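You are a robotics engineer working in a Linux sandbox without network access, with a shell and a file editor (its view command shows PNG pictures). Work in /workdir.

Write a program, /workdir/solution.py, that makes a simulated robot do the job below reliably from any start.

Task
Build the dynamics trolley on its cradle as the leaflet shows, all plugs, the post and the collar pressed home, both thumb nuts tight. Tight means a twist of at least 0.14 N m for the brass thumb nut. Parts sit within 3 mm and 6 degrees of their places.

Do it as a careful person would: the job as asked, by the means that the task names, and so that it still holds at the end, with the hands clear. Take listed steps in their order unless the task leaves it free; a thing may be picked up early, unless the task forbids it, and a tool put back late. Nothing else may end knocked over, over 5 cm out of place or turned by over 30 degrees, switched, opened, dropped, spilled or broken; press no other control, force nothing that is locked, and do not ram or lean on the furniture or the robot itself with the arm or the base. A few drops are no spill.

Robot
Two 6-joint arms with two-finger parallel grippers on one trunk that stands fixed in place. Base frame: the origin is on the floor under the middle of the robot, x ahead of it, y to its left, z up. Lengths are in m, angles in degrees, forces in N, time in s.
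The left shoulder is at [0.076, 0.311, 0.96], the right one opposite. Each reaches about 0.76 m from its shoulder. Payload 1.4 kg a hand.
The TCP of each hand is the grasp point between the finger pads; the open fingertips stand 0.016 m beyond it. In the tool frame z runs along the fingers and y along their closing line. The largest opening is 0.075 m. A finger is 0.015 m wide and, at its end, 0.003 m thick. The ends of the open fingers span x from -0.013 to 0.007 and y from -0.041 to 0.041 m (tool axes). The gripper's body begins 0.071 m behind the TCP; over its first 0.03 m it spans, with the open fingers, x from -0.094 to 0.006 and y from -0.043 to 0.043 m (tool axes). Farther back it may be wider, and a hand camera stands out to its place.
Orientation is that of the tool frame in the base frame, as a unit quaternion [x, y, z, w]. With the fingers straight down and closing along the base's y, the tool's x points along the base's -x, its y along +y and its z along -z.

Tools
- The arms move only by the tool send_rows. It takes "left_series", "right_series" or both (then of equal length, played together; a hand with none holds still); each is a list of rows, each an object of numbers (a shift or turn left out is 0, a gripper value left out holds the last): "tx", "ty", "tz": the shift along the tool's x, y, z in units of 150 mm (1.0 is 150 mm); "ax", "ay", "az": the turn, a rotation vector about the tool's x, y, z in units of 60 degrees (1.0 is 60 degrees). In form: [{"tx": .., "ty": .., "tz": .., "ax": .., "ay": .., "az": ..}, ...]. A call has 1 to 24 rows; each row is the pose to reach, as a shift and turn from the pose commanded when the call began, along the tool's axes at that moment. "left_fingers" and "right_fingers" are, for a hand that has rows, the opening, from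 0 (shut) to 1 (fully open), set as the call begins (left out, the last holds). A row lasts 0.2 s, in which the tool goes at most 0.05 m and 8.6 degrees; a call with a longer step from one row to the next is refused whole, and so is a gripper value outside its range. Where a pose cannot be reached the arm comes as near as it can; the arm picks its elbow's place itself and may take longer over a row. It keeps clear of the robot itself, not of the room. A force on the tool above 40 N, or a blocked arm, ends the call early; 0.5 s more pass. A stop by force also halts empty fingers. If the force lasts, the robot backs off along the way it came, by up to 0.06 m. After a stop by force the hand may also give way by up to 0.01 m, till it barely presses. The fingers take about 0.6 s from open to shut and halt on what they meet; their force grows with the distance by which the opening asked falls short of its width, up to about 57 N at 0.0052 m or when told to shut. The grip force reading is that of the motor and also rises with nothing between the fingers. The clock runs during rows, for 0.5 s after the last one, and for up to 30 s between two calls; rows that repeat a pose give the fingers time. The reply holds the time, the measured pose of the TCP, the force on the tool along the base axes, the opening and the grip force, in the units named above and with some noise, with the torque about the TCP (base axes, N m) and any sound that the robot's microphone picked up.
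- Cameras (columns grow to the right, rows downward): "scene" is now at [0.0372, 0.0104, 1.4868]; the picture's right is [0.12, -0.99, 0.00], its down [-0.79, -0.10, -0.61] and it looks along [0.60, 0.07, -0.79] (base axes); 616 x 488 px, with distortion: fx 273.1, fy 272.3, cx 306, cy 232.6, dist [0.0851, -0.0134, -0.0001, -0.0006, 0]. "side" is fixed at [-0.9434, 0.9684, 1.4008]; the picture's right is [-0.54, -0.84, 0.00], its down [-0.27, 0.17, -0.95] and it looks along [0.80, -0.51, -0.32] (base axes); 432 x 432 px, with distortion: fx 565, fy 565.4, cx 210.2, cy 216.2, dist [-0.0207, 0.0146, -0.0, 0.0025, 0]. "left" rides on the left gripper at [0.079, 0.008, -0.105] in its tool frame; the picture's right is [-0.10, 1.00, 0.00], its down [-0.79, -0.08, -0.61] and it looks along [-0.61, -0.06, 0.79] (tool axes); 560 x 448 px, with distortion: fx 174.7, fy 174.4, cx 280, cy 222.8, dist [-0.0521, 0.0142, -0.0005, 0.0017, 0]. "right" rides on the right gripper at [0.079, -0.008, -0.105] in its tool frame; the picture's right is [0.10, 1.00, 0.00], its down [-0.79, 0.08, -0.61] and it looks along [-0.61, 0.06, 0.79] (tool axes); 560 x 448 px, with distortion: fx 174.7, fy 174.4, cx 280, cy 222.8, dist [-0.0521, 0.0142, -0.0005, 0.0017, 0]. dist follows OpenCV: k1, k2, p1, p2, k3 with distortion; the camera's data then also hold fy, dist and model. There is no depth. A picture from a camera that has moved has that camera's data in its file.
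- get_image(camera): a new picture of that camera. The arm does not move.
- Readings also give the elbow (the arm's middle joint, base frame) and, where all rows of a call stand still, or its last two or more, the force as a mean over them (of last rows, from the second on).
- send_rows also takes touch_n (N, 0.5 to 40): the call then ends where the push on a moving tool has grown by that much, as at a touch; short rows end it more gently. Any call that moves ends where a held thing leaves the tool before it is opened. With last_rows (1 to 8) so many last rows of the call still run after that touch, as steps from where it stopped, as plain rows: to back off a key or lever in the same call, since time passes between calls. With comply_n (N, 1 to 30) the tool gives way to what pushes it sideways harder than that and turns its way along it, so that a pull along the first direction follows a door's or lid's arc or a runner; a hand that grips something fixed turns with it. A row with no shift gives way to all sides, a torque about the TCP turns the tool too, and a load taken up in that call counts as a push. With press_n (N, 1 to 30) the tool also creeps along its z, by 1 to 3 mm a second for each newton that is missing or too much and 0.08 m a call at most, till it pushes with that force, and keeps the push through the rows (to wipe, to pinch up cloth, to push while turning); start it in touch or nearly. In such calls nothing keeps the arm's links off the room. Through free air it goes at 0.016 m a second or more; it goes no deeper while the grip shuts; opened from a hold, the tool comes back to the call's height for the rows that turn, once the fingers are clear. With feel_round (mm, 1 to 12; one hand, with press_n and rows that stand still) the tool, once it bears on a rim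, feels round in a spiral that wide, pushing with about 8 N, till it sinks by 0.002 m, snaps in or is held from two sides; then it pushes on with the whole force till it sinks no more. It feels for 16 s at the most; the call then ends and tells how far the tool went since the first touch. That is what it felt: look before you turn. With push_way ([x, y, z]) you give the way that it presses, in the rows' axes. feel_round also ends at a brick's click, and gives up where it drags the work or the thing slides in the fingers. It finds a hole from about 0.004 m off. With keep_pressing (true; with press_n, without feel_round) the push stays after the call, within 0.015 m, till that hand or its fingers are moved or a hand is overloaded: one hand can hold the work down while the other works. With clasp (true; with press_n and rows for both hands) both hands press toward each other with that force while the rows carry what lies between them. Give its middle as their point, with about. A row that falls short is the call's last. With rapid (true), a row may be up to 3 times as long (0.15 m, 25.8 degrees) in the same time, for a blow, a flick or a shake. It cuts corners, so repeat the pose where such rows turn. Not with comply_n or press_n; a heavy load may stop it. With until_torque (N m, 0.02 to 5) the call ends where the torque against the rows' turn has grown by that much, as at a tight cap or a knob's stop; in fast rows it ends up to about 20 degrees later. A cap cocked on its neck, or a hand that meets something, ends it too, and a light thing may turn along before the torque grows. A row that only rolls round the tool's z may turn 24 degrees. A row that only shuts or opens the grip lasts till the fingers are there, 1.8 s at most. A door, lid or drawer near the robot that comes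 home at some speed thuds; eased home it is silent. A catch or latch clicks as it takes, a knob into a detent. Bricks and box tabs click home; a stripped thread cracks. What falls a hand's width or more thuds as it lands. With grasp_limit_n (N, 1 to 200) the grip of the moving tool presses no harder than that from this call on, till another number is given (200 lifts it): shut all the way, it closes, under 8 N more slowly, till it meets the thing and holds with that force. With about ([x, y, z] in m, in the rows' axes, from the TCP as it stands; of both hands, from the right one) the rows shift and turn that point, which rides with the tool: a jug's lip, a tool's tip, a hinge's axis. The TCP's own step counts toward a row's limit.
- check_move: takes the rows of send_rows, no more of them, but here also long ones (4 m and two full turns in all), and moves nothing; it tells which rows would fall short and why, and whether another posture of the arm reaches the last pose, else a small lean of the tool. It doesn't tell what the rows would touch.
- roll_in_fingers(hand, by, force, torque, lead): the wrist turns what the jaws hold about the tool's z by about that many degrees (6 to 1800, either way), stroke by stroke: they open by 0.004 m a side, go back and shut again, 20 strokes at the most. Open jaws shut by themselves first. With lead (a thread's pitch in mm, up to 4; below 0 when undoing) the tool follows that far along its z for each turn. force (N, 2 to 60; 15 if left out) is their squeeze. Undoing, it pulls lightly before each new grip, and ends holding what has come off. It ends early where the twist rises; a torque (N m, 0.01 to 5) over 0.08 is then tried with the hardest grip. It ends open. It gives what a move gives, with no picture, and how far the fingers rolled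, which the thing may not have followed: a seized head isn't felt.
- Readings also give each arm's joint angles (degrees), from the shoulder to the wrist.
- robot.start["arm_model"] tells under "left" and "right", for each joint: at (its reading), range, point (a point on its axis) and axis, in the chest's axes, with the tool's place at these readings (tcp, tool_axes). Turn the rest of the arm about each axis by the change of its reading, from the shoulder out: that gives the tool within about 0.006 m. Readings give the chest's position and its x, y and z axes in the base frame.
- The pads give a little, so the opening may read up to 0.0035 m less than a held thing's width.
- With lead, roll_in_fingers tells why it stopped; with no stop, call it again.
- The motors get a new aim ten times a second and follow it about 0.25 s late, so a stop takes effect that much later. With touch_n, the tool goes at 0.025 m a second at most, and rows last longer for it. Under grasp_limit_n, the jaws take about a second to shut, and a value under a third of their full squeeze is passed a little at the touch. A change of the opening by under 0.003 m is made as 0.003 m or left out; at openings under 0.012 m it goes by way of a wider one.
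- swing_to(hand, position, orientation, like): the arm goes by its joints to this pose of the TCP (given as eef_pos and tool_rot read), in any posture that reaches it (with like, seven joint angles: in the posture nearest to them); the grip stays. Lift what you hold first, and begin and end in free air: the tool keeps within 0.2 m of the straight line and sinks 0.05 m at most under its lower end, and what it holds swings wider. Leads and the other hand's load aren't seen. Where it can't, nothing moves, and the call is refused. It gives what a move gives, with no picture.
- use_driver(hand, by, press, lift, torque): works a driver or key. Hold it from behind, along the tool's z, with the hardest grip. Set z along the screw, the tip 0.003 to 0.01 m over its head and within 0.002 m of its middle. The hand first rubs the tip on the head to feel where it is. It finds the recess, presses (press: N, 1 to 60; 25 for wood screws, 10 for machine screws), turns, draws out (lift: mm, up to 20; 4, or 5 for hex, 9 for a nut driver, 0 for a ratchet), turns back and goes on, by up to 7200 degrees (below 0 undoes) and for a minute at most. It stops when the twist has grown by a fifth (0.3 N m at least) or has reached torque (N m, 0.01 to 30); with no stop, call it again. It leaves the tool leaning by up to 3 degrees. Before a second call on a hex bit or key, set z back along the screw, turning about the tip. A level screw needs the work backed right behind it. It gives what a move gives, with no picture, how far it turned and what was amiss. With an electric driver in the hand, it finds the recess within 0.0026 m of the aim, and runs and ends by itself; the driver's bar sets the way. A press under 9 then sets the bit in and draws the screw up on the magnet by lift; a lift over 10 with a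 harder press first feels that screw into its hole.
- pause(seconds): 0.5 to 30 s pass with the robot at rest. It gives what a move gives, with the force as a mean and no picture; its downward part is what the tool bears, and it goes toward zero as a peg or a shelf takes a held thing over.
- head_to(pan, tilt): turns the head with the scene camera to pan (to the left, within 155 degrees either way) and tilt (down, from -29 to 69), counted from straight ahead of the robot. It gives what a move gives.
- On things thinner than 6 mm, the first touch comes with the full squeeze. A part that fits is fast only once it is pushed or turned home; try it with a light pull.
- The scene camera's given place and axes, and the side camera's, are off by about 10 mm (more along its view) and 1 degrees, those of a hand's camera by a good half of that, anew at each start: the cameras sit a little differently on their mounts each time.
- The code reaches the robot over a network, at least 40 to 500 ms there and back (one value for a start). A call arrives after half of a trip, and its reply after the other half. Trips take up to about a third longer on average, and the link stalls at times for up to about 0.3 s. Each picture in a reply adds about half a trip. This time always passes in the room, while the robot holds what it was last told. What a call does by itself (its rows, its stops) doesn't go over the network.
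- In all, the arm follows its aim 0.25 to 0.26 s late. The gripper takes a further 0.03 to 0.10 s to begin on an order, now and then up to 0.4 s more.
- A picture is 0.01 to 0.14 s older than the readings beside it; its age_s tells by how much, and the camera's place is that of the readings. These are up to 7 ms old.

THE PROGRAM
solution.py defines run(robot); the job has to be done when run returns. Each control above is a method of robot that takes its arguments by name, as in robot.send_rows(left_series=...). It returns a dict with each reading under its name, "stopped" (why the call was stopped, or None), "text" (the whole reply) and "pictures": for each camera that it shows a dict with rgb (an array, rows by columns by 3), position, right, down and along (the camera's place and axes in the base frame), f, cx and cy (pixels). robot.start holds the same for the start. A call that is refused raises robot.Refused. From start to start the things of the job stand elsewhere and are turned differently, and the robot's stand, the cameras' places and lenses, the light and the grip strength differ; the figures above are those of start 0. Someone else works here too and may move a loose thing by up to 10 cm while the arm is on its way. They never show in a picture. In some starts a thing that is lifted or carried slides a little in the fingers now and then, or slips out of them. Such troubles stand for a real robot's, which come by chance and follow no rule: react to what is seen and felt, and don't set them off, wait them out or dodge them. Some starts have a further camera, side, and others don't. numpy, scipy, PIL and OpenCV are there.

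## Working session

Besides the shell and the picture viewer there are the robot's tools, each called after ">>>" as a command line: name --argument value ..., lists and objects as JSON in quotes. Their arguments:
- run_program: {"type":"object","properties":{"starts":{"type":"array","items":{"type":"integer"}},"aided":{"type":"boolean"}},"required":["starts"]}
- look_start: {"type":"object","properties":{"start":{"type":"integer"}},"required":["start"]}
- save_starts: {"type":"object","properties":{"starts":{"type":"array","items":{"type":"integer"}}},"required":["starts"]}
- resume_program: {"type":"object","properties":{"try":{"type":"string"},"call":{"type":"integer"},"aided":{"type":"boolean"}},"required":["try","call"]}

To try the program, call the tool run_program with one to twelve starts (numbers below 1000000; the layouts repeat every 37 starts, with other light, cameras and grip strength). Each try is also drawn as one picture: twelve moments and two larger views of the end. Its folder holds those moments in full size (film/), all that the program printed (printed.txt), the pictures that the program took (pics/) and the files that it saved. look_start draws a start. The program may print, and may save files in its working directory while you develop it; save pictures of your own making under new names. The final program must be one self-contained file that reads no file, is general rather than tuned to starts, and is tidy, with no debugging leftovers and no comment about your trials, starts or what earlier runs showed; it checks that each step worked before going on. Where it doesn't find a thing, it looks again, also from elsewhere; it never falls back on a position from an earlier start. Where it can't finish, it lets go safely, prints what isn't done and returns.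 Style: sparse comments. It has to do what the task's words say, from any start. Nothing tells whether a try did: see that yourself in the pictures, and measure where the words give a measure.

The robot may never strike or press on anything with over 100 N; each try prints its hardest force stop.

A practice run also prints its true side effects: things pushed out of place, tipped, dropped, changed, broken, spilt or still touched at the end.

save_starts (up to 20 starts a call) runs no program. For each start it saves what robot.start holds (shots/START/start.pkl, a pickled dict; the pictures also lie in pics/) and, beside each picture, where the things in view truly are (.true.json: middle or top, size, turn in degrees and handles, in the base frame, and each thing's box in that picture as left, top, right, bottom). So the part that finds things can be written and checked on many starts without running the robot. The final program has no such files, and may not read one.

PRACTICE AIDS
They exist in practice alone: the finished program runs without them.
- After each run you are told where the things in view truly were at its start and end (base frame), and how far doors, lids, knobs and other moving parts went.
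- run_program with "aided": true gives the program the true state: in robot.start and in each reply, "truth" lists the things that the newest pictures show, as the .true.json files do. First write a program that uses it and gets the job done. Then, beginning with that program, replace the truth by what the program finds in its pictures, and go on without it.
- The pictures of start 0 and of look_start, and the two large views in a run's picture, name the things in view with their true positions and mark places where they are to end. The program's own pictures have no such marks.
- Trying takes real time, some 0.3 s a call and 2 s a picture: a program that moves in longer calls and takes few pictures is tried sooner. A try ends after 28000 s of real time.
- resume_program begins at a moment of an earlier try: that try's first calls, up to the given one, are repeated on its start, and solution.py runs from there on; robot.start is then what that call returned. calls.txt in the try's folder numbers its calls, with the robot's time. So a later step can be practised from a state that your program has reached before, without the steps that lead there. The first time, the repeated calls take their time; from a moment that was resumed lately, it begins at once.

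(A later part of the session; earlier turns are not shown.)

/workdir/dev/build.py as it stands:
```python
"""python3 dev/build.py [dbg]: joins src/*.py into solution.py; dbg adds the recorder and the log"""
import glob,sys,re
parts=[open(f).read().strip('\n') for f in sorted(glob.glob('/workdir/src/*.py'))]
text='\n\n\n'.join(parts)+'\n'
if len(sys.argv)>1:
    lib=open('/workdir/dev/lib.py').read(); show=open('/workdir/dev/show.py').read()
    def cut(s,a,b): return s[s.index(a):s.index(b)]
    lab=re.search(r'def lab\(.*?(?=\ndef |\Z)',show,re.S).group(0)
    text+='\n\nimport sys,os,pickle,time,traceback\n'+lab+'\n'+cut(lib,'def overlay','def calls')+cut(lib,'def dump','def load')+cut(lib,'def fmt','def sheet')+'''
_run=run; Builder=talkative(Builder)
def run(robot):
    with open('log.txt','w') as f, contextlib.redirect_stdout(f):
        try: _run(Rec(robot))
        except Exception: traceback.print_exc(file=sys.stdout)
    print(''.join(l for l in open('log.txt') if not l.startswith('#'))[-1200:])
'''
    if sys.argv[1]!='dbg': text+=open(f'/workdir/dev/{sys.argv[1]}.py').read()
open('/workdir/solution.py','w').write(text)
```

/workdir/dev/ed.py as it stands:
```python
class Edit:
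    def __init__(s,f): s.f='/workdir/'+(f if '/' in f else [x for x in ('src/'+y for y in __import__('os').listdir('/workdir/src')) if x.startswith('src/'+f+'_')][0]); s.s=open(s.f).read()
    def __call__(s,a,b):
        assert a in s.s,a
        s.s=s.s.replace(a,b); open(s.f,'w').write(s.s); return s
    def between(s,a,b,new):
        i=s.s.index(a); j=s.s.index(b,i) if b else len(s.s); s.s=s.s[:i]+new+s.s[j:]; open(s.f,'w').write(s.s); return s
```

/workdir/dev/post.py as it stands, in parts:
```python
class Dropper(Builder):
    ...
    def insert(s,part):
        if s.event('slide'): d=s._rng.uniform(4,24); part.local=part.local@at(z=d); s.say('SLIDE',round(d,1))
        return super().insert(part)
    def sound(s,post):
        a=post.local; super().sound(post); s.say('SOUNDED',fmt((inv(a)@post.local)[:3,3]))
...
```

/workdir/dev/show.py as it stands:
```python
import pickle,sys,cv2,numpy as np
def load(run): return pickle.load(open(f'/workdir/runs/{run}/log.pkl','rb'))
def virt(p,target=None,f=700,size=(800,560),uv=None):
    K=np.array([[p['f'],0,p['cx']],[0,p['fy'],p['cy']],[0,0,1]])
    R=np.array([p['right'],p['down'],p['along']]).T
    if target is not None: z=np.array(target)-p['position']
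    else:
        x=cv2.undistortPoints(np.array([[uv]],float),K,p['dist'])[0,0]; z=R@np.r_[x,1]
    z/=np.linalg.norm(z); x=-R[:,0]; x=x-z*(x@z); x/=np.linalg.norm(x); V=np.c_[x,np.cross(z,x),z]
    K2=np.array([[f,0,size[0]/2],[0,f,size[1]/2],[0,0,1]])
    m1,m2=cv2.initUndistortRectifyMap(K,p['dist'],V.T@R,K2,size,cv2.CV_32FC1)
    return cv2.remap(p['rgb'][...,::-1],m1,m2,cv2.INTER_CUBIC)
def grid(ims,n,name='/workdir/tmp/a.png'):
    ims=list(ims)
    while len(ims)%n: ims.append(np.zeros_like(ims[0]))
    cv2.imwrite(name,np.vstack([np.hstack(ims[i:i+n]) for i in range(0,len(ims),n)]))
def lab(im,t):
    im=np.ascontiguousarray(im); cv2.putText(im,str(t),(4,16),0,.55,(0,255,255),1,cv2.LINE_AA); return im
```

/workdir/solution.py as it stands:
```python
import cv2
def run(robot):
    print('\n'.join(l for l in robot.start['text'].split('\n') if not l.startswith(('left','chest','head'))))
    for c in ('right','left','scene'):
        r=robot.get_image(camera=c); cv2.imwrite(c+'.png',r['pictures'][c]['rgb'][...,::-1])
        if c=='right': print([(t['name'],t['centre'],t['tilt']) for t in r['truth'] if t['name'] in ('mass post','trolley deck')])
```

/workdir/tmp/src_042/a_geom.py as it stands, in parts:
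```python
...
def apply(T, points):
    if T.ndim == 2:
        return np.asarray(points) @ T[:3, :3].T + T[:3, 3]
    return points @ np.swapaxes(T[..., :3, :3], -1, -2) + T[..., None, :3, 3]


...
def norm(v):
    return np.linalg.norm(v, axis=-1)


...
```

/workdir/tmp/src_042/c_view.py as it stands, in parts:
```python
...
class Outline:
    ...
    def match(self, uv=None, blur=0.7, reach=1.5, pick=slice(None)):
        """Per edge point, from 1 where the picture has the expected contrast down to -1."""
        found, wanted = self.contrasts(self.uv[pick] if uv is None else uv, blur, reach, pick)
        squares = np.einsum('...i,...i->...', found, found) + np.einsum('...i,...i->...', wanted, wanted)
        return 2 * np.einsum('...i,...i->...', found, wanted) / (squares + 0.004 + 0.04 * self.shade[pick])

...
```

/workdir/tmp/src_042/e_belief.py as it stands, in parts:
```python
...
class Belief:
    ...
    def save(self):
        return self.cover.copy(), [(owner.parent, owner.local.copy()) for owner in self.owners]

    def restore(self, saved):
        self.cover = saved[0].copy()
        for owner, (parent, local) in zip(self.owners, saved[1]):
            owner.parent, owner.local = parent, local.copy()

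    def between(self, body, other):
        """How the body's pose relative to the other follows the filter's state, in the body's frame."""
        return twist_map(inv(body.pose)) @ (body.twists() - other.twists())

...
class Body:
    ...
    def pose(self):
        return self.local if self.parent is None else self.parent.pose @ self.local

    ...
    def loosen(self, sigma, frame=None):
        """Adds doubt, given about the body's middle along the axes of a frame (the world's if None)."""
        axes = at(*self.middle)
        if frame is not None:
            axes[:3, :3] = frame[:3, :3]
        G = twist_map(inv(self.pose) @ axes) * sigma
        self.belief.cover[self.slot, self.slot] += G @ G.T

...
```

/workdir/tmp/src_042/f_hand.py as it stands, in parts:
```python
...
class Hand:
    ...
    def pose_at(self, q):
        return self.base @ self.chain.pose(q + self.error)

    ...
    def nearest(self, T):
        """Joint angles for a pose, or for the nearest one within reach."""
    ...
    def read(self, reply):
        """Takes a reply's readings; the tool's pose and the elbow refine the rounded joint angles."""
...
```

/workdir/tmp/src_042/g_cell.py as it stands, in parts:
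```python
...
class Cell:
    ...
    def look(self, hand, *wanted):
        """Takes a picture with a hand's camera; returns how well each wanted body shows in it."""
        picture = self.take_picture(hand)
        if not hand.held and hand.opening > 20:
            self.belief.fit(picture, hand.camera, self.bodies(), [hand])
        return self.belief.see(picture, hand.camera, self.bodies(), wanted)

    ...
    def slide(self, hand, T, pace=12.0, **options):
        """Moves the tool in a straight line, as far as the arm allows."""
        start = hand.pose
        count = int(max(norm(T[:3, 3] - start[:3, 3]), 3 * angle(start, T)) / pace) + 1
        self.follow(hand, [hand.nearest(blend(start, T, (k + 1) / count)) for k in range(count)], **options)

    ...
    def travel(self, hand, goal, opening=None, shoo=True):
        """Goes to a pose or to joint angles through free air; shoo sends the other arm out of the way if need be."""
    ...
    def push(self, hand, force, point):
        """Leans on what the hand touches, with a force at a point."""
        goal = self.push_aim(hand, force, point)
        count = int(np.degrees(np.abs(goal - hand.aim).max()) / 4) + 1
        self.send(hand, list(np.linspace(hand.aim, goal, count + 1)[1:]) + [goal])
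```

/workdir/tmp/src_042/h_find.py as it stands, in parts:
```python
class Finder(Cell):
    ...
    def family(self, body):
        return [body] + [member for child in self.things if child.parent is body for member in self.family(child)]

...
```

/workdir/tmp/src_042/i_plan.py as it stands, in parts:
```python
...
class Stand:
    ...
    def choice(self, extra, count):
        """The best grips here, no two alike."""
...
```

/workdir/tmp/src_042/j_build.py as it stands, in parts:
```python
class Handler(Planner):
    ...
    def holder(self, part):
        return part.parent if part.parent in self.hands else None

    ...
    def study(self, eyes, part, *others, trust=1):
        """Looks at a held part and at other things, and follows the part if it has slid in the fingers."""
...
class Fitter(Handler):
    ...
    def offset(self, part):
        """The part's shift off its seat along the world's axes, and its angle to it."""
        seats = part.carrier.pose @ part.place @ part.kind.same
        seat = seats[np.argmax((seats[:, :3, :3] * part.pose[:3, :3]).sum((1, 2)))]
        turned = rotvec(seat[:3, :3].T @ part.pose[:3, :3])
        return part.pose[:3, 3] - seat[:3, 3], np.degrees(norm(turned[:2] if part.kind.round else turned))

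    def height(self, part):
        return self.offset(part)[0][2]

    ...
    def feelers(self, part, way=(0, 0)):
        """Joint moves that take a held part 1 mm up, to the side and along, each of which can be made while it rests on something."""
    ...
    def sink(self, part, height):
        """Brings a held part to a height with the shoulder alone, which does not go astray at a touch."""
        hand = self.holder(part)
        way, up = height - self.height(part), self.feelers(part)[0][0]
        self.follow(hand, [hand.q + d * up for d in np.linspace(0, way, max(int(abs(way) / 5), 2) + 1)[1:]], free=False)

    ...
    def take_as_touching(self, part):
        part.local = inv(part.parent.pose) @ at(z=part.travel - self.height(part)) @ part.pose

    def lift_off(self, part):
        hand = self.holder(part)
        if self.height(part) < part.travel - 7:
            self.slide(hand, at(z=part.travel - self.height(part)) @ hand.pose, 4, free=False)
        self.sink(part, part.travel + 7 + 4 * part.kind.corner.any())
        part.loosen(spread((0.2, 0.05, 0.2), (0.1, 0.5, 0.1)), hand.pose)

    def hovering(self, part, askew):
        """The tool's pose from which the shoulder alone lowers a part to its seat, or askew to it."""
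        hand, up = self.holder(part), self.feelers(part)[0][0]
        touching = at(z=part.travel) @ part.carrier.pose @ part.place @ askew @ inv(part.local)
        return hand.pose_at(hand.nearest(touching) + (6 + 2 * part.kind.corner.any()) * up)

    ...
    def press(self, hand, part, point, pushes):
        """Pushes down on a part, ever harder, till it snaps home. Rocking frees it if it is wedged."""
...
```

>>> resume_program --try "042_start309" --call 157 --aided true

```text
start 309: the program ran to its end; ended at 329 s after 3 calls; force stops 0; side effects: tr post is still touched; picture: runs/046_start309/film.png
truly, at the start (base frame, m): wheel set middle [0.429, 0.296, 0.785], turned -96.0 degrees; wheel set middle [0.421, 0.219, 0.785], turned -96.0 degrees; ballast block middle [0.537, 0.269, 0.772], turned -96.0 degrees; trolley deck middle [0.595, 0.202, 0.779], turned -96.0 degrees; brass mass middle [0.394, -0.336, 0.776], turned -177.0 degrees; brass mass middle [0.397, -0.416, 0.776], turned -177.0 degrees; red mass middle [0.401, -0.496, 0.777], turned -177.0 degrees; timing card middle [0.532, -0.409, 0.789], turned -87.0 degrees; axle keeper middle [0.382, 0.142, 0.764], turned -96.0 degrees; brass thumb nut middle [0.318, -0.335, 0.769], turned -177.0 degrees; axle keeper middle [0.441, 0.135, 0.764], turned -96.0 degrees; brass thumb nut middle [0.322, -0.4, 0.769], turned -177.0 degrees; mass post middle [0.327, -0.504, 0.778], turned -177.0 degrees; grip collar middle [0.324, -0.454, 0.769], turned -177.0 degrees; card clip middle [0.463, -0.328, 0.773], turned -87.0 degrees; red buffer middle [0.471, -0.487, 0.766], turned -87.0 degrees
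truly, at the end (base frame, m): wheel set middle [0.429, 0.296, 0.785], turned -96.0 degrees; wheel set middle [0.421, 0.219, 0.785], turned -96.0 degrees; ballast block middle [0.537, 0.269, 0.772], turned -96.0 degrees; trolley deck middle [0.489, -0.1, 0.812], turned -90.0 degrees; brass mass middle [0.394, -0.336, 0.776], turned -177.0 degrees; brass mass middle [0.397, -0.416, 0.776], turned -177.0 degrees; red mass middle [0.401, -0.496, 0.777], turned -177.0 degrees; timing card middle [0.532, -0.409, 0.789], turned -87.0 degrees; axle keeper middle [0.382, 0.142, 0.764], turned -96.0 degrees; brass thumb nut middle [0.318, -0.335, 0.769], turned -177.0 degrees; axle keeper middle [0.441, 0.135, 0.764], turned -96.0 degrees; brass thumb nut middle [0.322, -0.4, 0.769], turned -177.0 degrees; mass post middle [0.483, -0.101, 0.848], turned 41.0 degrees; grip collar middle [0.324, -0.454, 0.769], turned -177.0 degrees; card clip middle [0.463, -0.328, 0.773], turned -87.0 degrees; red buffer middle [0.471, -0.487, 0.766], turned -87.0 degrees
time_s: 327.3
right_eef_pos: [0.4685, -0.092, 0.8618]
right_tool_rot: [0.815, -0.343, 0.437, 0.163]
right_ft_force: [1.1, -1.8, 24.9]
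right_ft_torque: [-0.17, -0.14, -0.03]
right_opening: 0.0106
right_grasp_force: 53.9
right_joint angles: [47.7, 50.2, 0.0, 86.2, 45.2, 145.6, -85.8]
right_elbow: [0.2101, -0.1351, 1.129]
right joints allow a turn about the tool's z of: [210.0, -30.0]
[('trolley deck', [0.489, -0.1, 0.812], 0), ('mass post', [0.483, -0.101, 0.848], 1)]
```

>>> resume_program --try "042_start309" --call 162 --aided true

```text
start 309: the program ran to its end; ended at 336 s after 3 calls; force stops 0; side effects: tr cradle is still touched; tr post is still touched; picture: runs/047_start309/film.png
truly, at the start (base frame, m): wheel set middle [0.429, 0.296, 0.785], turned -96.0 degrees; wheel set middle [0.421, 0.219, 0.785], turned -96.0 degrees; ballast block middle [0.537, 0.269, 0.772], turned -96.0 degrees; trolley deck middle [0.595, 0.202, 0.779], turned -96.0 degrees; brass mass middle [0.394, -0.336, 0.776], turned -177.0 degrees; brass mass middle [0.397, -0.416, 0.776], turned -177.0 degrees; red mass middle [0.401, -0.496, 0.777], turned -177.0 degrees; timing card middle [0.532, -0.409, 0.789], turned -87.0 degrees; axle keeper middle [0.382, 0.142, 0.764], turned -96.0 degrees; brass thumb nut middle [0.318, -0.335, 0.769], turned -177.0 degrees; axle keeper middle [0.441, 0.135, 0.764], turned -96.0 degrees; brass thumb nut middle [0.322, -0.4, 0.769], turned -177.0 degrees; mass post middle [0.327, -0.504, 0.778], turned -177.0 degrees; grip collar middle [0.324, -0.454, 0.769], turned -177.0 degrees; card clip middle [0.463, -0.328, 0.773], turned -87.0 degrees; red buffer middle [0.471, -0.487, 0.766], turned -87.0 degrees
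truly, at the end (base frame, m): wheel set middle [0.429, 0.296, 0.785], turned -96.0 degrees; wheel set middle [0.421, 0.219, 0.785], turned -96.0 degrees; ballast block middle [0.537, 0.269, 0.772], turned -96.0 degrees; trolley deck middle [0.489, -0.102, 0.813], turned -90.0 degrees; brass mass middle [0.394, -0.336, 0.776], turned -177.0 degrees; brass mass middle [0.397, -0.416, 0.776], turned -177.0 degrees; red mass middle [0.401, -0.496, 0.777], turned -177.0 degrees; timing card middle [0.532, -0.409, 0.789], turned -87.0 degrees; axle keeper middle [0.382, 0.142, 0.764], turned -96.0 degrees; brass thumb nut middle [0.318, -0.335, 0.769], turned -177.0 degrees; axle keeper middle [0.441, 0.135, 0.764], turned -96.0 degrees; brass thumb nut middle [0.322, -0.4, 0.769], turned -177.0 degrees; mass post middle [0.445, -0.093, 0.793], turned 60.0 degrees; grip collar middle [0.324, -0.454, 0.769], turned -177.0 degrees; card clip middle [0.463, -0.328, 0.773], turned -87.0 degrees; red buffer middle [0.471, -0.487, 0.766], turned -87.0 degrees
time_s: 334.4
right_eef_pos: [0.4659, -0.0888, 0.8545]
right_tool_rot: [0.811, -0.307, 0.459, 0.192]
right_ft_force: [-0.1, -2.3, 28.5]
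right_ft_torque: [-0.19, -0.2, -0.07]
right_opening: 0.0106
right_grasp_force: 54.0
right_joint angles: [48.7, 52.7, 0.0, 86.3, 44.7, 149.6, -87.7]
right_elbow: [0.2121, -0.1271, 1.12]
right joints allow a turn about the tool's z of: [210.0, -20.0]
[('trolley deck', [0.489, -0.1, 0.812], 0), ('mass post', [0.481, -0.096, 0.848], 12)]
```

```bash
cd /workdir && grep -h -B1 "ENTER post True" runs/03[367]_*/log.txt | grep -v '^--' | cut -c1-110 | paste - - | awk '{print}' | cut -c1-200; echo; grep -h "gauge" -A1 runs/03[367]_*/log.txt | grep -B1 "ENTER post False" | grep gauge | awk '{printf "%s ",$4}'
```

```text
#1076 1754s   gauge 4.3 [-2.1 0.7 1.7]1 T[-3.5 1.9 5.0]/2 F[3 2 9]	#1076 1754s ENTER post True [-2.1 0.7 1.7]1 T[-3.5 1.9 5.0]/2 F[3 2 9] lean 48
#1119 1920s   gauge 4.9 [-2.7 0.3 2.7]1 T[-0.5 -0.3 4.4]/1 F[0 -0 8]	#1119 1920s ENTER post True [-2.7 0.3 2.7]1 T[-0.5 -0.3 4.4]/1 F[0 -0 8] lean 39
#1074 2207s   gauge 4.4 [-1.3 -0.0 1.5]2 T[-1.3 -3.0 4.6]/1 F[2 2 8]	#1074 2207s ENTER post True [-1.3 -0.0 1.5]2 T[-1.3 -3.0 4.6]/1 F[2 2 8] lean 38
#1225 2478s   gauge 8.1 [-1.8 0.8 5.2]1 T[1.8 4.5 7.4]/6 F[-0 0 10]	#1225 2478s ENTER post True [-1.8 0.8 5.2]1 T[1.8 4.5 7.4]/6 F[-0 0 10] lean 44
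#1359 2735s   gauge 5.2 [-2.3 1.4 4.5]2 T[-4.9 -0.4 7.2]/6 F[-0 1 11]	#1359 2735s ENTER post True [-2.3 1.4 4.5]2 T[-4.9 -0.4 7.2]/6 F[-0 1 11] lean 24
#1660 2555s   gauge 5.1 [-3.5 -1.2 3.0]2 T[-7.6 0.7 6.0]/3 F[-1 -0 8]	#1660 2555s ENTER post True [-3.5 -1.2 3.0]2 T[-7.6 0.7 6.0]/3 F[-1 -0 8] lean 39
#1206 2484s   gauge 7.7 [-2.7 -0.6 3.2]1 T[-0.5 -0.5 12.0]/14 F[-2 -1 10]	#1206 2484s ENTER post True [-2.7 -0.6 3.2]1 T[-0.5 -0.5 12.0]/14 F[-2 -1 10] lean 74
#1274 2594s   gauge 4.9 [-0.0 -3.1 2.6]1 T[-0.6 -0.6 4.1]/1 F[2 1 8]	#1274 2594s ENTER post True [-0.0 -3.1 2.6]1 T[-0.6 -0.6 4.1]/1 F[2 1 8] lean 60
#1321 2067s   gauge 4.2 [-0.6 -0.5 2.8]0 T[-3.3 0.8 4.6]/1 F[4 3 11]	#1321 2067s ENTER post True [-0.6 -0.5 2.8]0 T[-3.3 0.8 4.6]/1 F[4 3 11] lean 31
#1320 2360s   gauge 4.4 [-1.7 -1.3 1.0]1 T? F[2 1 9]	#1320 2360s ENTER post True [-1.7 -1.3 1.0]1 T? F[2 1 9] lean 40
#1053 1988s   gauge 4.9 [-0.5 -1.0 3.0]1 T? F[-1 -1 8]	#1053 1988s ENTER post True [-0.5 -1.0 3.0]1 T? F[-1 -1 8] lean 10
#2546 3638s   gauge 5.2 [-1.6 1.0 1.2]2 T? F[2 1 8]	#2546 3638s ENTER post True [-1.6 1.0 1.2]2 T? F[2 1 8] lean 18
#1152 2100s   gauge 3.7 [0.5 -0.4 1.9]2 T? F[3 4 11]	#1152 2100s ENTER post True [0.5 -0.4 1.9]2 T? F[3 4 11] lean 17
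#928 1607s   gauge 6.3 [-0.9 -0.8 4.9]1 T? F[0 1 9]	#928 1607s ENTER post True [-0.9 -0.8 4.9]1 T? F[0 1 9] lean 28
#961 1574s   gauge 5.0 [-3.0 1.0 0.2]1 T? F[-1 -0 6]	#961 1574s ENTER post True [-3.0 1.0 0.2]1 T? F[-1 -0 6] lean 40
#1083 2193s   gauge 4.8 [-1.6 -1.9 2.7]1 T? F[-1 -1 7]	#1083 2193s ENTER post True [-1.6 -1.9 2.7]1 T? F[-1 -1 7] lean 40
#936 1662s   gauge 4.7 [-1.3 0.1 4.3]1 T? F[2 1 9]	#936 1662s ENTER post True [-1.3 0.1 4.3]1 T? F[2 1 9] lean 10
#1308 1962s   gauge 5.1 [-0.7 -0.9 3.1]1 T? F[-1 0 7]	#1308 1962s ENTER post True [-0.7 -0.9 3.1]1 T? F[-1 0 7] lean 29
#889 1537s   gauge 4.9 [-0.4 -2.1 3.4]1 T? F[-3 -3 8]	#889 1537s ENTER post True [-0.4 -2.1 3.4]1 T? F[-3 -3 8] lean 30
#1361 2006s   gauge 10.2 [2.4 -0.6 7.2]1 T? F[-6 -5 12]	#1361 2006s ENTER post True [2.4 -0.6 7.2]1 T? F[-6 -5 12] lean 42
#954 1705s   gauge 5.1 [-0.4 -1.9 4.1]1 T? F[1 1 9]	#954 1705s ENTER post True [-0.4 -1.9 4.1]1 T? F[1 1 9] lean 18
#1361 2084s   gauge 4.7 [1.9 -0.8 3.3]0 T? F[0 0 10]	#1361 2084s ENTER post True [1.9 -0.8 3.3]0 T? F[0 0 10] lean 29
#2650 3620s   gauge 2.9 [0.7 -4.9 0.2]1 T? F[1 1 9]	#2650 3620s ENTER post True [0.7 -4.9 0.2]1 T? F[1 1 9] lean 28
#950 1881s   gauge 5.6 [-1.0 -0.7 3.3]1 T? F[-2 -2 8]	#950 1881s ENTER post True [-1.0 -0.7 3.3]1 T? F[-2 -2 8] lean 9
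#909 1796s   gauge 3.7 [-0.2 1.3 0.1]1 T? F[-2 -2 9]	#909 1796s ENTER post True [-0.2 1.3 0.1]1 T? F[-2 -2 9] lean 40
#1112 1793s   gauge 4.4 [-3.1 2.8 1.6]1 T? F[2 1 10]	#1112 1793s ENTER post True [-3.1 2.8 1.6]1 T? F[2 1 10] lean 37
#939 1927s   gauge 4.5 [-1.9 -1.9 2.6]0 T? F[-0 1 8]	#939 1927s ENTER post True [-1.9 -1.9 2.6]0 T? F[-0 1 8] lean 40

inf inf inf 12.2 inf 12.1 inf 13.0 inf inf 13.2 inf 13.1 13.2 13.1 12.1 11.2 10.7 12.2 
```

```bash
cd /workdir && cat > tmp/pp.py <<'EOF'
import sys,glob,re,pickle,numpy as np
from scipy.spatial.transform import Rotation as R
def calls(d):
    out={}
    with open(d+'/calls.pkl','rb') as f:
        while 1:
            try: n,name,k,r=pickle.load(f)
            except Exception: return out
            out[n]=(name,k,r)
for d in sorted(sum((glob.glob('/workdir/runs/'+a) for a in sys.argv[1:]),[])):
    try: C=calls(d); L=open(d+'/log.txt').read().split('\n')
    except Exception as e: continue
    seq=[];what=''
    def flush():
        global seq
        if len(seq)>=1:
            n0=seq[0][0]; h='left' if 'left_series' in C[n0][1] else 'right'
            def P(n):
                r=C[n][2]; return np.array(r[h+'_eef_pos'])*1000+R.from_quat(r[h+'_tool_rot']).apply([0,0,16])
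            D=np.array([P(n)-P(n0-1) for n,_ in seq]); lat=np.linalg.norm(D[:,:2],axis=1)
            snap=[i for i,(n,_) in enumerate(seq) if 'snap' in (C[n][2].get('heard') or '')]
            print(d[-12:],what,'n',len(seq),'snap',snap[:1],'F',round(max(np.linalg.norm(C[n][2][h+'_ft_force']) for n,_ in seq)),'lat',' '.join(f'{x:.0f}' for x in lat),'| dz',' '.join(f'{-x:.0f}' for x in D[:,2]))
        seq=[]
    for l in L:
        m=re.match(r'#(\d+) \d+s +(\w+) ?(.*)',l)
        if not m: continue
        if m[2]=='press': seq.append((int(m[1]),m[3]))
        elif m[2] in('ENTER','POKE','DONE','HOME'):
            flush()
            if m[2] in('ENTER','POKE'): what=m[2]+' '+re.match(r'[a-z ]+',m[3])[0]
    flush()
EOF
python3 tmp/pp.py '03[67]_*' > tmp/pp.txt; wc -l tmp/pp.txt; grep "ENTER post" tmp/pp.txt; echo; grep POKE tmp/pp.txt | grep -v " n [12] " 
```

```text
155 tmp/pp.txt
036_start148 ENTER post  n 1 snap [0] F 17 lat 2 | dz 8
036_start149 ENTER post  n 1 snap [0] F 14 lat 0 | dz 6
036_start153 ENTER post  n 1 snap [0] F 13 lat 2 | dz 7
036_start155 ENTER post  n 8 snap [7] F 29 lat 0 1 6 3 4 7 6 6 | dz 2 3 4 5 7 10 12 17
036_start156 ENTER post  n 6 snap [5] F 26 lat 2 4 8 5 6 9 | dz 3 5 6 7 11 13
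036_start159 ENTER post  n 1 snap [0] F 14 lat 2 | dz 9
036_start164 ENTER post  n 2 snap [1] F 19 lat 2 4 | dz 5 10
037_start189 ENTER post  n 1 snap [0] F 15 lat 1 | dz 5
037_start195 ENTER post  n 1 snap [0] F 15 lat 2 | dz 7
037_start197 ENTER post  n 1 snap [0] F 15 lat 2 | dz 6
037_start202 ENTER post  n 6 snap [5] F 28 lat 5 7 10 8 9 10 | dz 7 12 13 15 19 22
037_start203 ENTER post  n 1 snap [0] F 13 lat 1 | dz 6
037_start205 ENTER post  n 1 snap [0] F 16 lat 3 | dz 8
037_start208 ENTER post  n 1 snap [0] F 17 lat 1 | dz 7
037_start211 ENTER post  n 2 snap [1] F 21 lat 0 1 | dz 3 8
037_start216 ENTER post  n 1 snap [0] F 17 lat 2 | dz 8
037_start219 ENTER post  n 1 snap [0] F 15 lat 2 | dz 8
037_start220 ENTER post  n 1 snap [0] F 15 lat 3 | dz 7
```

```bash
cd /workdir && grep POKE tmp/pp.txt | cut -c5-150; echo; grep ENTER tmp/pp.txt | grep -v "post" | grep -v " n [123] " | cut -c5-150
```

```text
start148 POKE clip n 1 snap [] F 15 lat 1 | dz 3
start149 POKE clip n 1 snap [] F 17 lat 1 | dz 3
start153 POKE buffer n 1 snap [] F 21 lat 2 | dz 4
start153 POKE clip n 1 snap [] F 15 lat 3 | dz 5
start155 POKE clip n 1 snap [] F 16 lat 2 | dz 1
start156 POKE clip n 1 snap [] F 20 lat 1 | dz 2
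start159 POKE clip n 1 snap [] F 17 lat 3 | dz 5
start164 POKE tow eye n 1 snap [] F 16 lat 2 | dz 5
start164 POKE clip n 1 snap [] F 16 lat 4 | dz 6
start189 POKE clip n 1 snap [] F 18 lat 0 | dz 3
start195 POKE clip n 1 snap [] F 17 lat 2 | dz 2
start197 POKE tow eye n 2 snap [1] F 20 lat 1 2 | dz 4 8
start197 POKE clip n 1 snap [] F 15 lat 2 | dz 1
start202 POKE clip n 1 snap [] F 17 lat 2 | dz 3
start203 POKE clip n 1 snap [] F 18 lat 1 | dz 3
start205 POKE tow eye n 1 snap [0] F 15 lat 1 | dz 5
start205 POKE clip n 1 snap [] F 19 lat 2 | dz 2
start208 POKE clip n 1 snap [] F 16 lat 1 | dz 2
start211 POKE clip n 1 snap [] F 17 lat 1 | dz 3
start216 POKE clip n 1 snap [] F 17 lat 2 | dz 3
start219 POKE clip n 1 snap [0] F 18 lat 1 | dz 4
start219 POKE clip n 1 snap [] F 17 lat 2 | dz 2
start220 POKE keeper n 1 snap [] F 16 lat 3 | dz 5
start220 POKE clip n 1 snap [] F 16 lat 5 | dz 7

start148 ENTER tow eye  n 7 snap [6] F 25 lat 1 1 4 2 3 6 4 | dz 2 3 4 4 7 8 11
start151 ENTER tow eye  n 12 snap [] F 38 lat 1 1 2 2 1 3 4 4 5 6 6 5 | dz 3 5 5 5 6 7 7 9 12 13 12 13
start151 ENTER tow eye  n 9 snap [] F 36 lat 1 2 5 2 3 6 4 6 6 | dz 1 3 4 4 5 6 9 13 15
start153 ENTER keeper  n 9 snap [8] F 33 lat 1 3 6 3 4 7 4 6 7 | dz 6 9 9 10 11 11 11 16 18
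start153 ENTER buffer  n 10 snap [] F 33 lat 0 1 5 1 0 5 2 1 2 7 | dz 6 8 8 7 10 10 10 13 16 16
start156 ENTER keeper  n 7 snap [6] F 28 lat 0 2 4 3 3 5 4 | dz 4 6 7 8 8 9 9
start164 ENTER tow eye  n 8 snap [] F 29 lat 2 5 7 6 8 9 8 8 | dz 6 12 13 13 19 19 19 20
start189 ENTER buffer  n 4 snap [3] F 22 lat 1 2 4 3 | dz 1 3 4 6
start197 ENTER tow eye  n 4 snap [] F 22 lat 1 1 3 4 | dz 1 2 3 3
start205 ENTER tow eye  n 4 snap [] F 23 lat 0 1 3 3 | dz 3 4 4 5
start208 ENTER tow eye  n 4 snap [] F 21 lat 1 1 1 3 | dz 2 3 2 3
start219 ENTER clip  n 4 snap [] F 22 lat 2 6 7 7 | dz 7 11 13 13
start220 ENTER keeper  n 4 snap [] F 23 lat 2 5 7 6 | dz 6 10 10 10
```

```bash
cd /workdir && cat > tmp/e71.py <<'EOF'
import sys; sys.path.insert(0,'/workdir/dev')
from ed import Edit
j=Edit('j')
j("""        shiny = part.kind.shows < 0
        self.travel(hand, at(z=part.travel + (27 if shiny else 17)) @ tool)
""","""        self.travel(hand, at(z=part.travel + (27 if part.name == 'post' else 17)) @ tool)
""")
j("""        if shiny:
            self.sound(part)
""","""        self.sound(part)
""")
j.between("    def sound(self, post):","    def lift_off","""    def sound(self, part):
        \"\"\"Sets the post on the rim of its hole, since a picture hardly tells how far it has slid along its length.\"\"\"
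        if part.name != 'post':
            return
        hand, (moves, ways) = self.holder(part), self.feelers(part)
        touching = at(*8 * ways[0], part.travel) @ part.carrier.pose @ part.place @ inv(part.local)
        self.slide(hand, hand.pose_at(hand.nearest(touching) + max(self.height(part) - part.travel, 7) * moves[0]), 5, free=False)
        self.sink(part, part.travel - 4.5)
        self.push(hand, -4 * EZ, part.pose[:3, 3])
        part.local = part.local @ at(z=part.travel - self.seen_offset(part)[2])
        self.lift_off(part)

""")
j("""            self.take_as_touching(part)
""","""            part.local = inv(hand.pose) @ at(z=part.travel - self.height(part)) @ part.pose
""")
j.between("    def gauge(self, part):","    def has_entered","""    def seen_offset(self, part):
        \"\"\"The shift of a held part off its seat, from a picture, since a load bends the arm beyond its readings.\"\"\"
        hand, saved = self.holder(part), self.belief.save()
        hand.loosen()
        self.look(hand, *self.family(self.cradle))
        shift = self.offset(part)[0]
        self.belief.restore(saved)
        return shift

    def gauge(self, part):
        \"\"\"The height of a held part over its seat; it is infinite if the part is beside the seat.\"\"\"
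        shift = self.seen_offset(part)
        aside = shift @ part.carrier.pose[:3, part.kind.thin:2]
        return shift[2] if norm(aside) < 4 + 2 * part.kind.corner.any() else np.inf

""")
j("""        self.slide(self.holder(part), self.hovering(part, askew), 5, free=False)
        self.study(eyes, part, *self.family(self.cradle), trust=trust)
""","""        before = part.local
        self.slide(self.holder(part), self.hovering(part, askew), 5, free=False)
        self.study(eyes, part, *self.family(self.cradle), trust=trust)
        if not trust or abs((inv(before) @ part.local)[2, 3]) > 0.7:
            self.sound(part)
""")
j("""        # A block would swing in the fingers under a harder push, and is left to the fingertips.
        self.press(hand, part, part.pose[:3, 3], self.PUSHES if part.kind.round else self.PUSHES[:4])
""","""        self.press(hand, part, part.pose[:3, 3], self.PUSHES[:4])
        # Under a harder push a block would swing in the fingers, and so would a part that its seat does not guide.
        if part.kind.round and not part.snapped and self.gauge(part) < part.travel - 4:
            self.press(hand, part, part.pose[:3, 3], self.PUSHES[4:])
""")
p=Edit('dev/post.py')
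p("s._rng.uniform(4,24)","s._rng.uniform(-7,22)")
p("list(s._rng.choice(['drop','far','lay','seat'],1))+['slide']","list(s._rng.choice(['drop','lay'],s._rng.integers(2)))+['slide']")
p("""        a=post.local; super().sound(post); s.say('SOUNDED',fmt((inv(a)@post.local)[:3,3]))
""","""        a=post.local; super().sound(post)
        if post.name=='post': s.say('SOUNDED',fmt((inv(a)@post.local)[:3,3]))
    def call(s,*a,**k):
        if s.robot.n>450: raise RuntimeError('enough')
        return super().call(*a,**k)
""")
EOF
python3 tmp/e71.py && sed -n '/    def peck/,/    def has_dropped/p' src/j_build.py && cat src/e_belief.py | sed -n 1,80p
```

```text
    def peck(self, part, eyes):
        """Lowers a part at one place after another, the likeliest first, sweeps it sideways there and yields."""
        hand = self.holder(part)
        outward = unit((part.pose[:3, 3] - hand.chain.points[0]) * (1, 1, 0))
        axes = np.array([outward, np.cross(EZ, outward)])
        places = np.stack(np.mgrid[-9:9.1:0.25, -9:9.1:0.25], -1)
        # The part may have slid along the pads unseen.
        closing = axes @ unit(hand.pose[:3, 1] * (1, 1, 0))
        part.tries += 1
        odds = fresh = bell(norm(places) / min(0.7 + 0.8 * part.tries, 3.5)) + 0.06 * bell(places @ closing / 1.3) * bell(norm(places) / 4.5)

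        def swept(place):
            radial, sideways = np.moveaxis(places - place, -1, 0)
            return 0.8 * bell(radial / part.kind.play) * bell((sideways / 3) ** 3)

        seen = part.local
        for k in range(12):
            if k % 4 == 0:
                self.line_up(part, eyes, k == 0)
                odds, seen = fresh if norm((part.local - seen)[:3, 3]) > 2 else odds, part.local
            best = places.reshape(-1, 2)[cv2.filter2D(odds, -1, swept(0), borderType=cv2.BORDER_CONSTANT).argmax()]
            part.local = at(*-best @ axes @ hand.pose[:3, :3]) @ seen
            self.lower(part)
            odds = odds * (1 - swept(best + (outward @ self.offset(part)[0], 0)))
            self.sweep(part)
            yield
            part.local = seen

    def has_dropped(self, part):
def spread(shift, degrees):
    """Standard deviations of a pose, from a number or three for its shift and for its turn."""
    return np.r_[np.ones(3) * shift, np.ones(3) * np.radians(degrees)]


class Belief:
    """One Kalman filter over all poses and over the errors of the arms and cameras."""

    def __init__(self):
        self.cover = np.zeros((0, 0))
        self.owners = []
        self.random = np.random.default_rng(0)

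    def enrol(self, owner, sigma):
        n = len(self.cover)
        self.cover = np.pad(self.cover, (0, len(sigma)))
        self.cover[n:, n:] = np.diag(np.square(sigma))
        self.owners.append(owner)
        return slice(n, n + len(sigma))

    def nudge(self, change):
        for owner in self.owners:
            owner.nudge(change[owner.slot])

    def save(self):
        return self.cover.copy(), [(owner.parent, owner.local.copy()) for owner in self.owners]

    def restore(self, saved):
        self.cover = saved[0].copy()
        for owner, (parent, local) in zip(self.owners, saved[1]):
            owner.parent, owner.local = parent, local.copy()

    def between(self, body, other):
        """How the body's pose relative to the other follows the filter's state, in the body's frame."""
        return twist_map(inv(body.pose)) @ (body.twists() - other.twists())

    def doubt(self, body, other):
        A = self.between(body, other)
        return A @ self.cover @ A.T

    def learn(self, A, gap, sigma):
        gain = np.linalg.solve(A @ self.cover @ A.T + np.diag(np.square(sigma)), A @ self.cover).T
        self.nudge(gain @ gap)
        self.cover -= gain @ A @ self.cover
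        self.cover = (self.cover + self.cover.T) / 2

    def search(self, picture, camera, bodies, group, anchor):
        """Tries many poses of the group within its doubt; returns the best as a step in the anchor's frame."""
        scene = [(b.shape, b.pose) for b in bodies]
        wanted = [bodies.index(b) for b in group]
        frame, view, doubt = anchor.pose, camera.pose, self.doubt(anchor, camera)
        best, cloud, prior = np.eye(4), 1.7 * doubt, np.linalg.pinv(doubt, 1e-12)
        for blur, count in ((2.5, 3000), (1.6, 1500), (1.0, 900), (0.7, 500)):
            move = frame @ best @ inv(frame)
            for k in wanted:
                scene[k] = bodies[k].shape, move @ bodies[k].pose
            outline = Outline(picture, view, scene, wanted, 2.0, 1.6)
            if len(outline.uv) < 10:
                break
            pick = self.random.permutation(len(outline.uv))[:200]
            steps = self.random.multivariate_normal(np.zeros(6), cloud, count, check_valid='ignore')
            steps[0] = 0
            shifts = np.einsum('nij,kj->kni', outline.motion()[pick] @ twist_map(frame @ best), steps)
            if blur > 1 and np.median(norm(shifts)) < 1.2 * blur:
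                continue
            total = steps + unstep(best)
            score = outline.match(outline.uv[pick] + shifts, blur, 1.2 * blur + 0.7, pick).mean(1)
            top = np.argsort(0.002 * ((total @ prior) * total).sum(1) - score)[:25]
            best, cloud = best @ step(steps[top[0]]), np.cov(steps[top].T) + 0.02 * cloud
        return unstep(best)

    def fit(self, picture, camera, bodies, group):
        """Matches a group that moves as one to the picture; returns how well each body shows."""
        saved, anchor, n = self.save(), group[0], len(self.cover)
        wanted = [bodies.index(b) for b in group]

        def trace():
            return Outline(picture, camera.pose, [(b.shape, b.pose) for b in bodies], wanted)

        outline, total = trace(), np.zeros(n)
```

```bash
cd /workdir && python3 dev/build.py post && python3 -c "import solution" && cp -r src tmp/src_048 && rm -rf runs/04[3-7]_*
```

```text
(no output)
```

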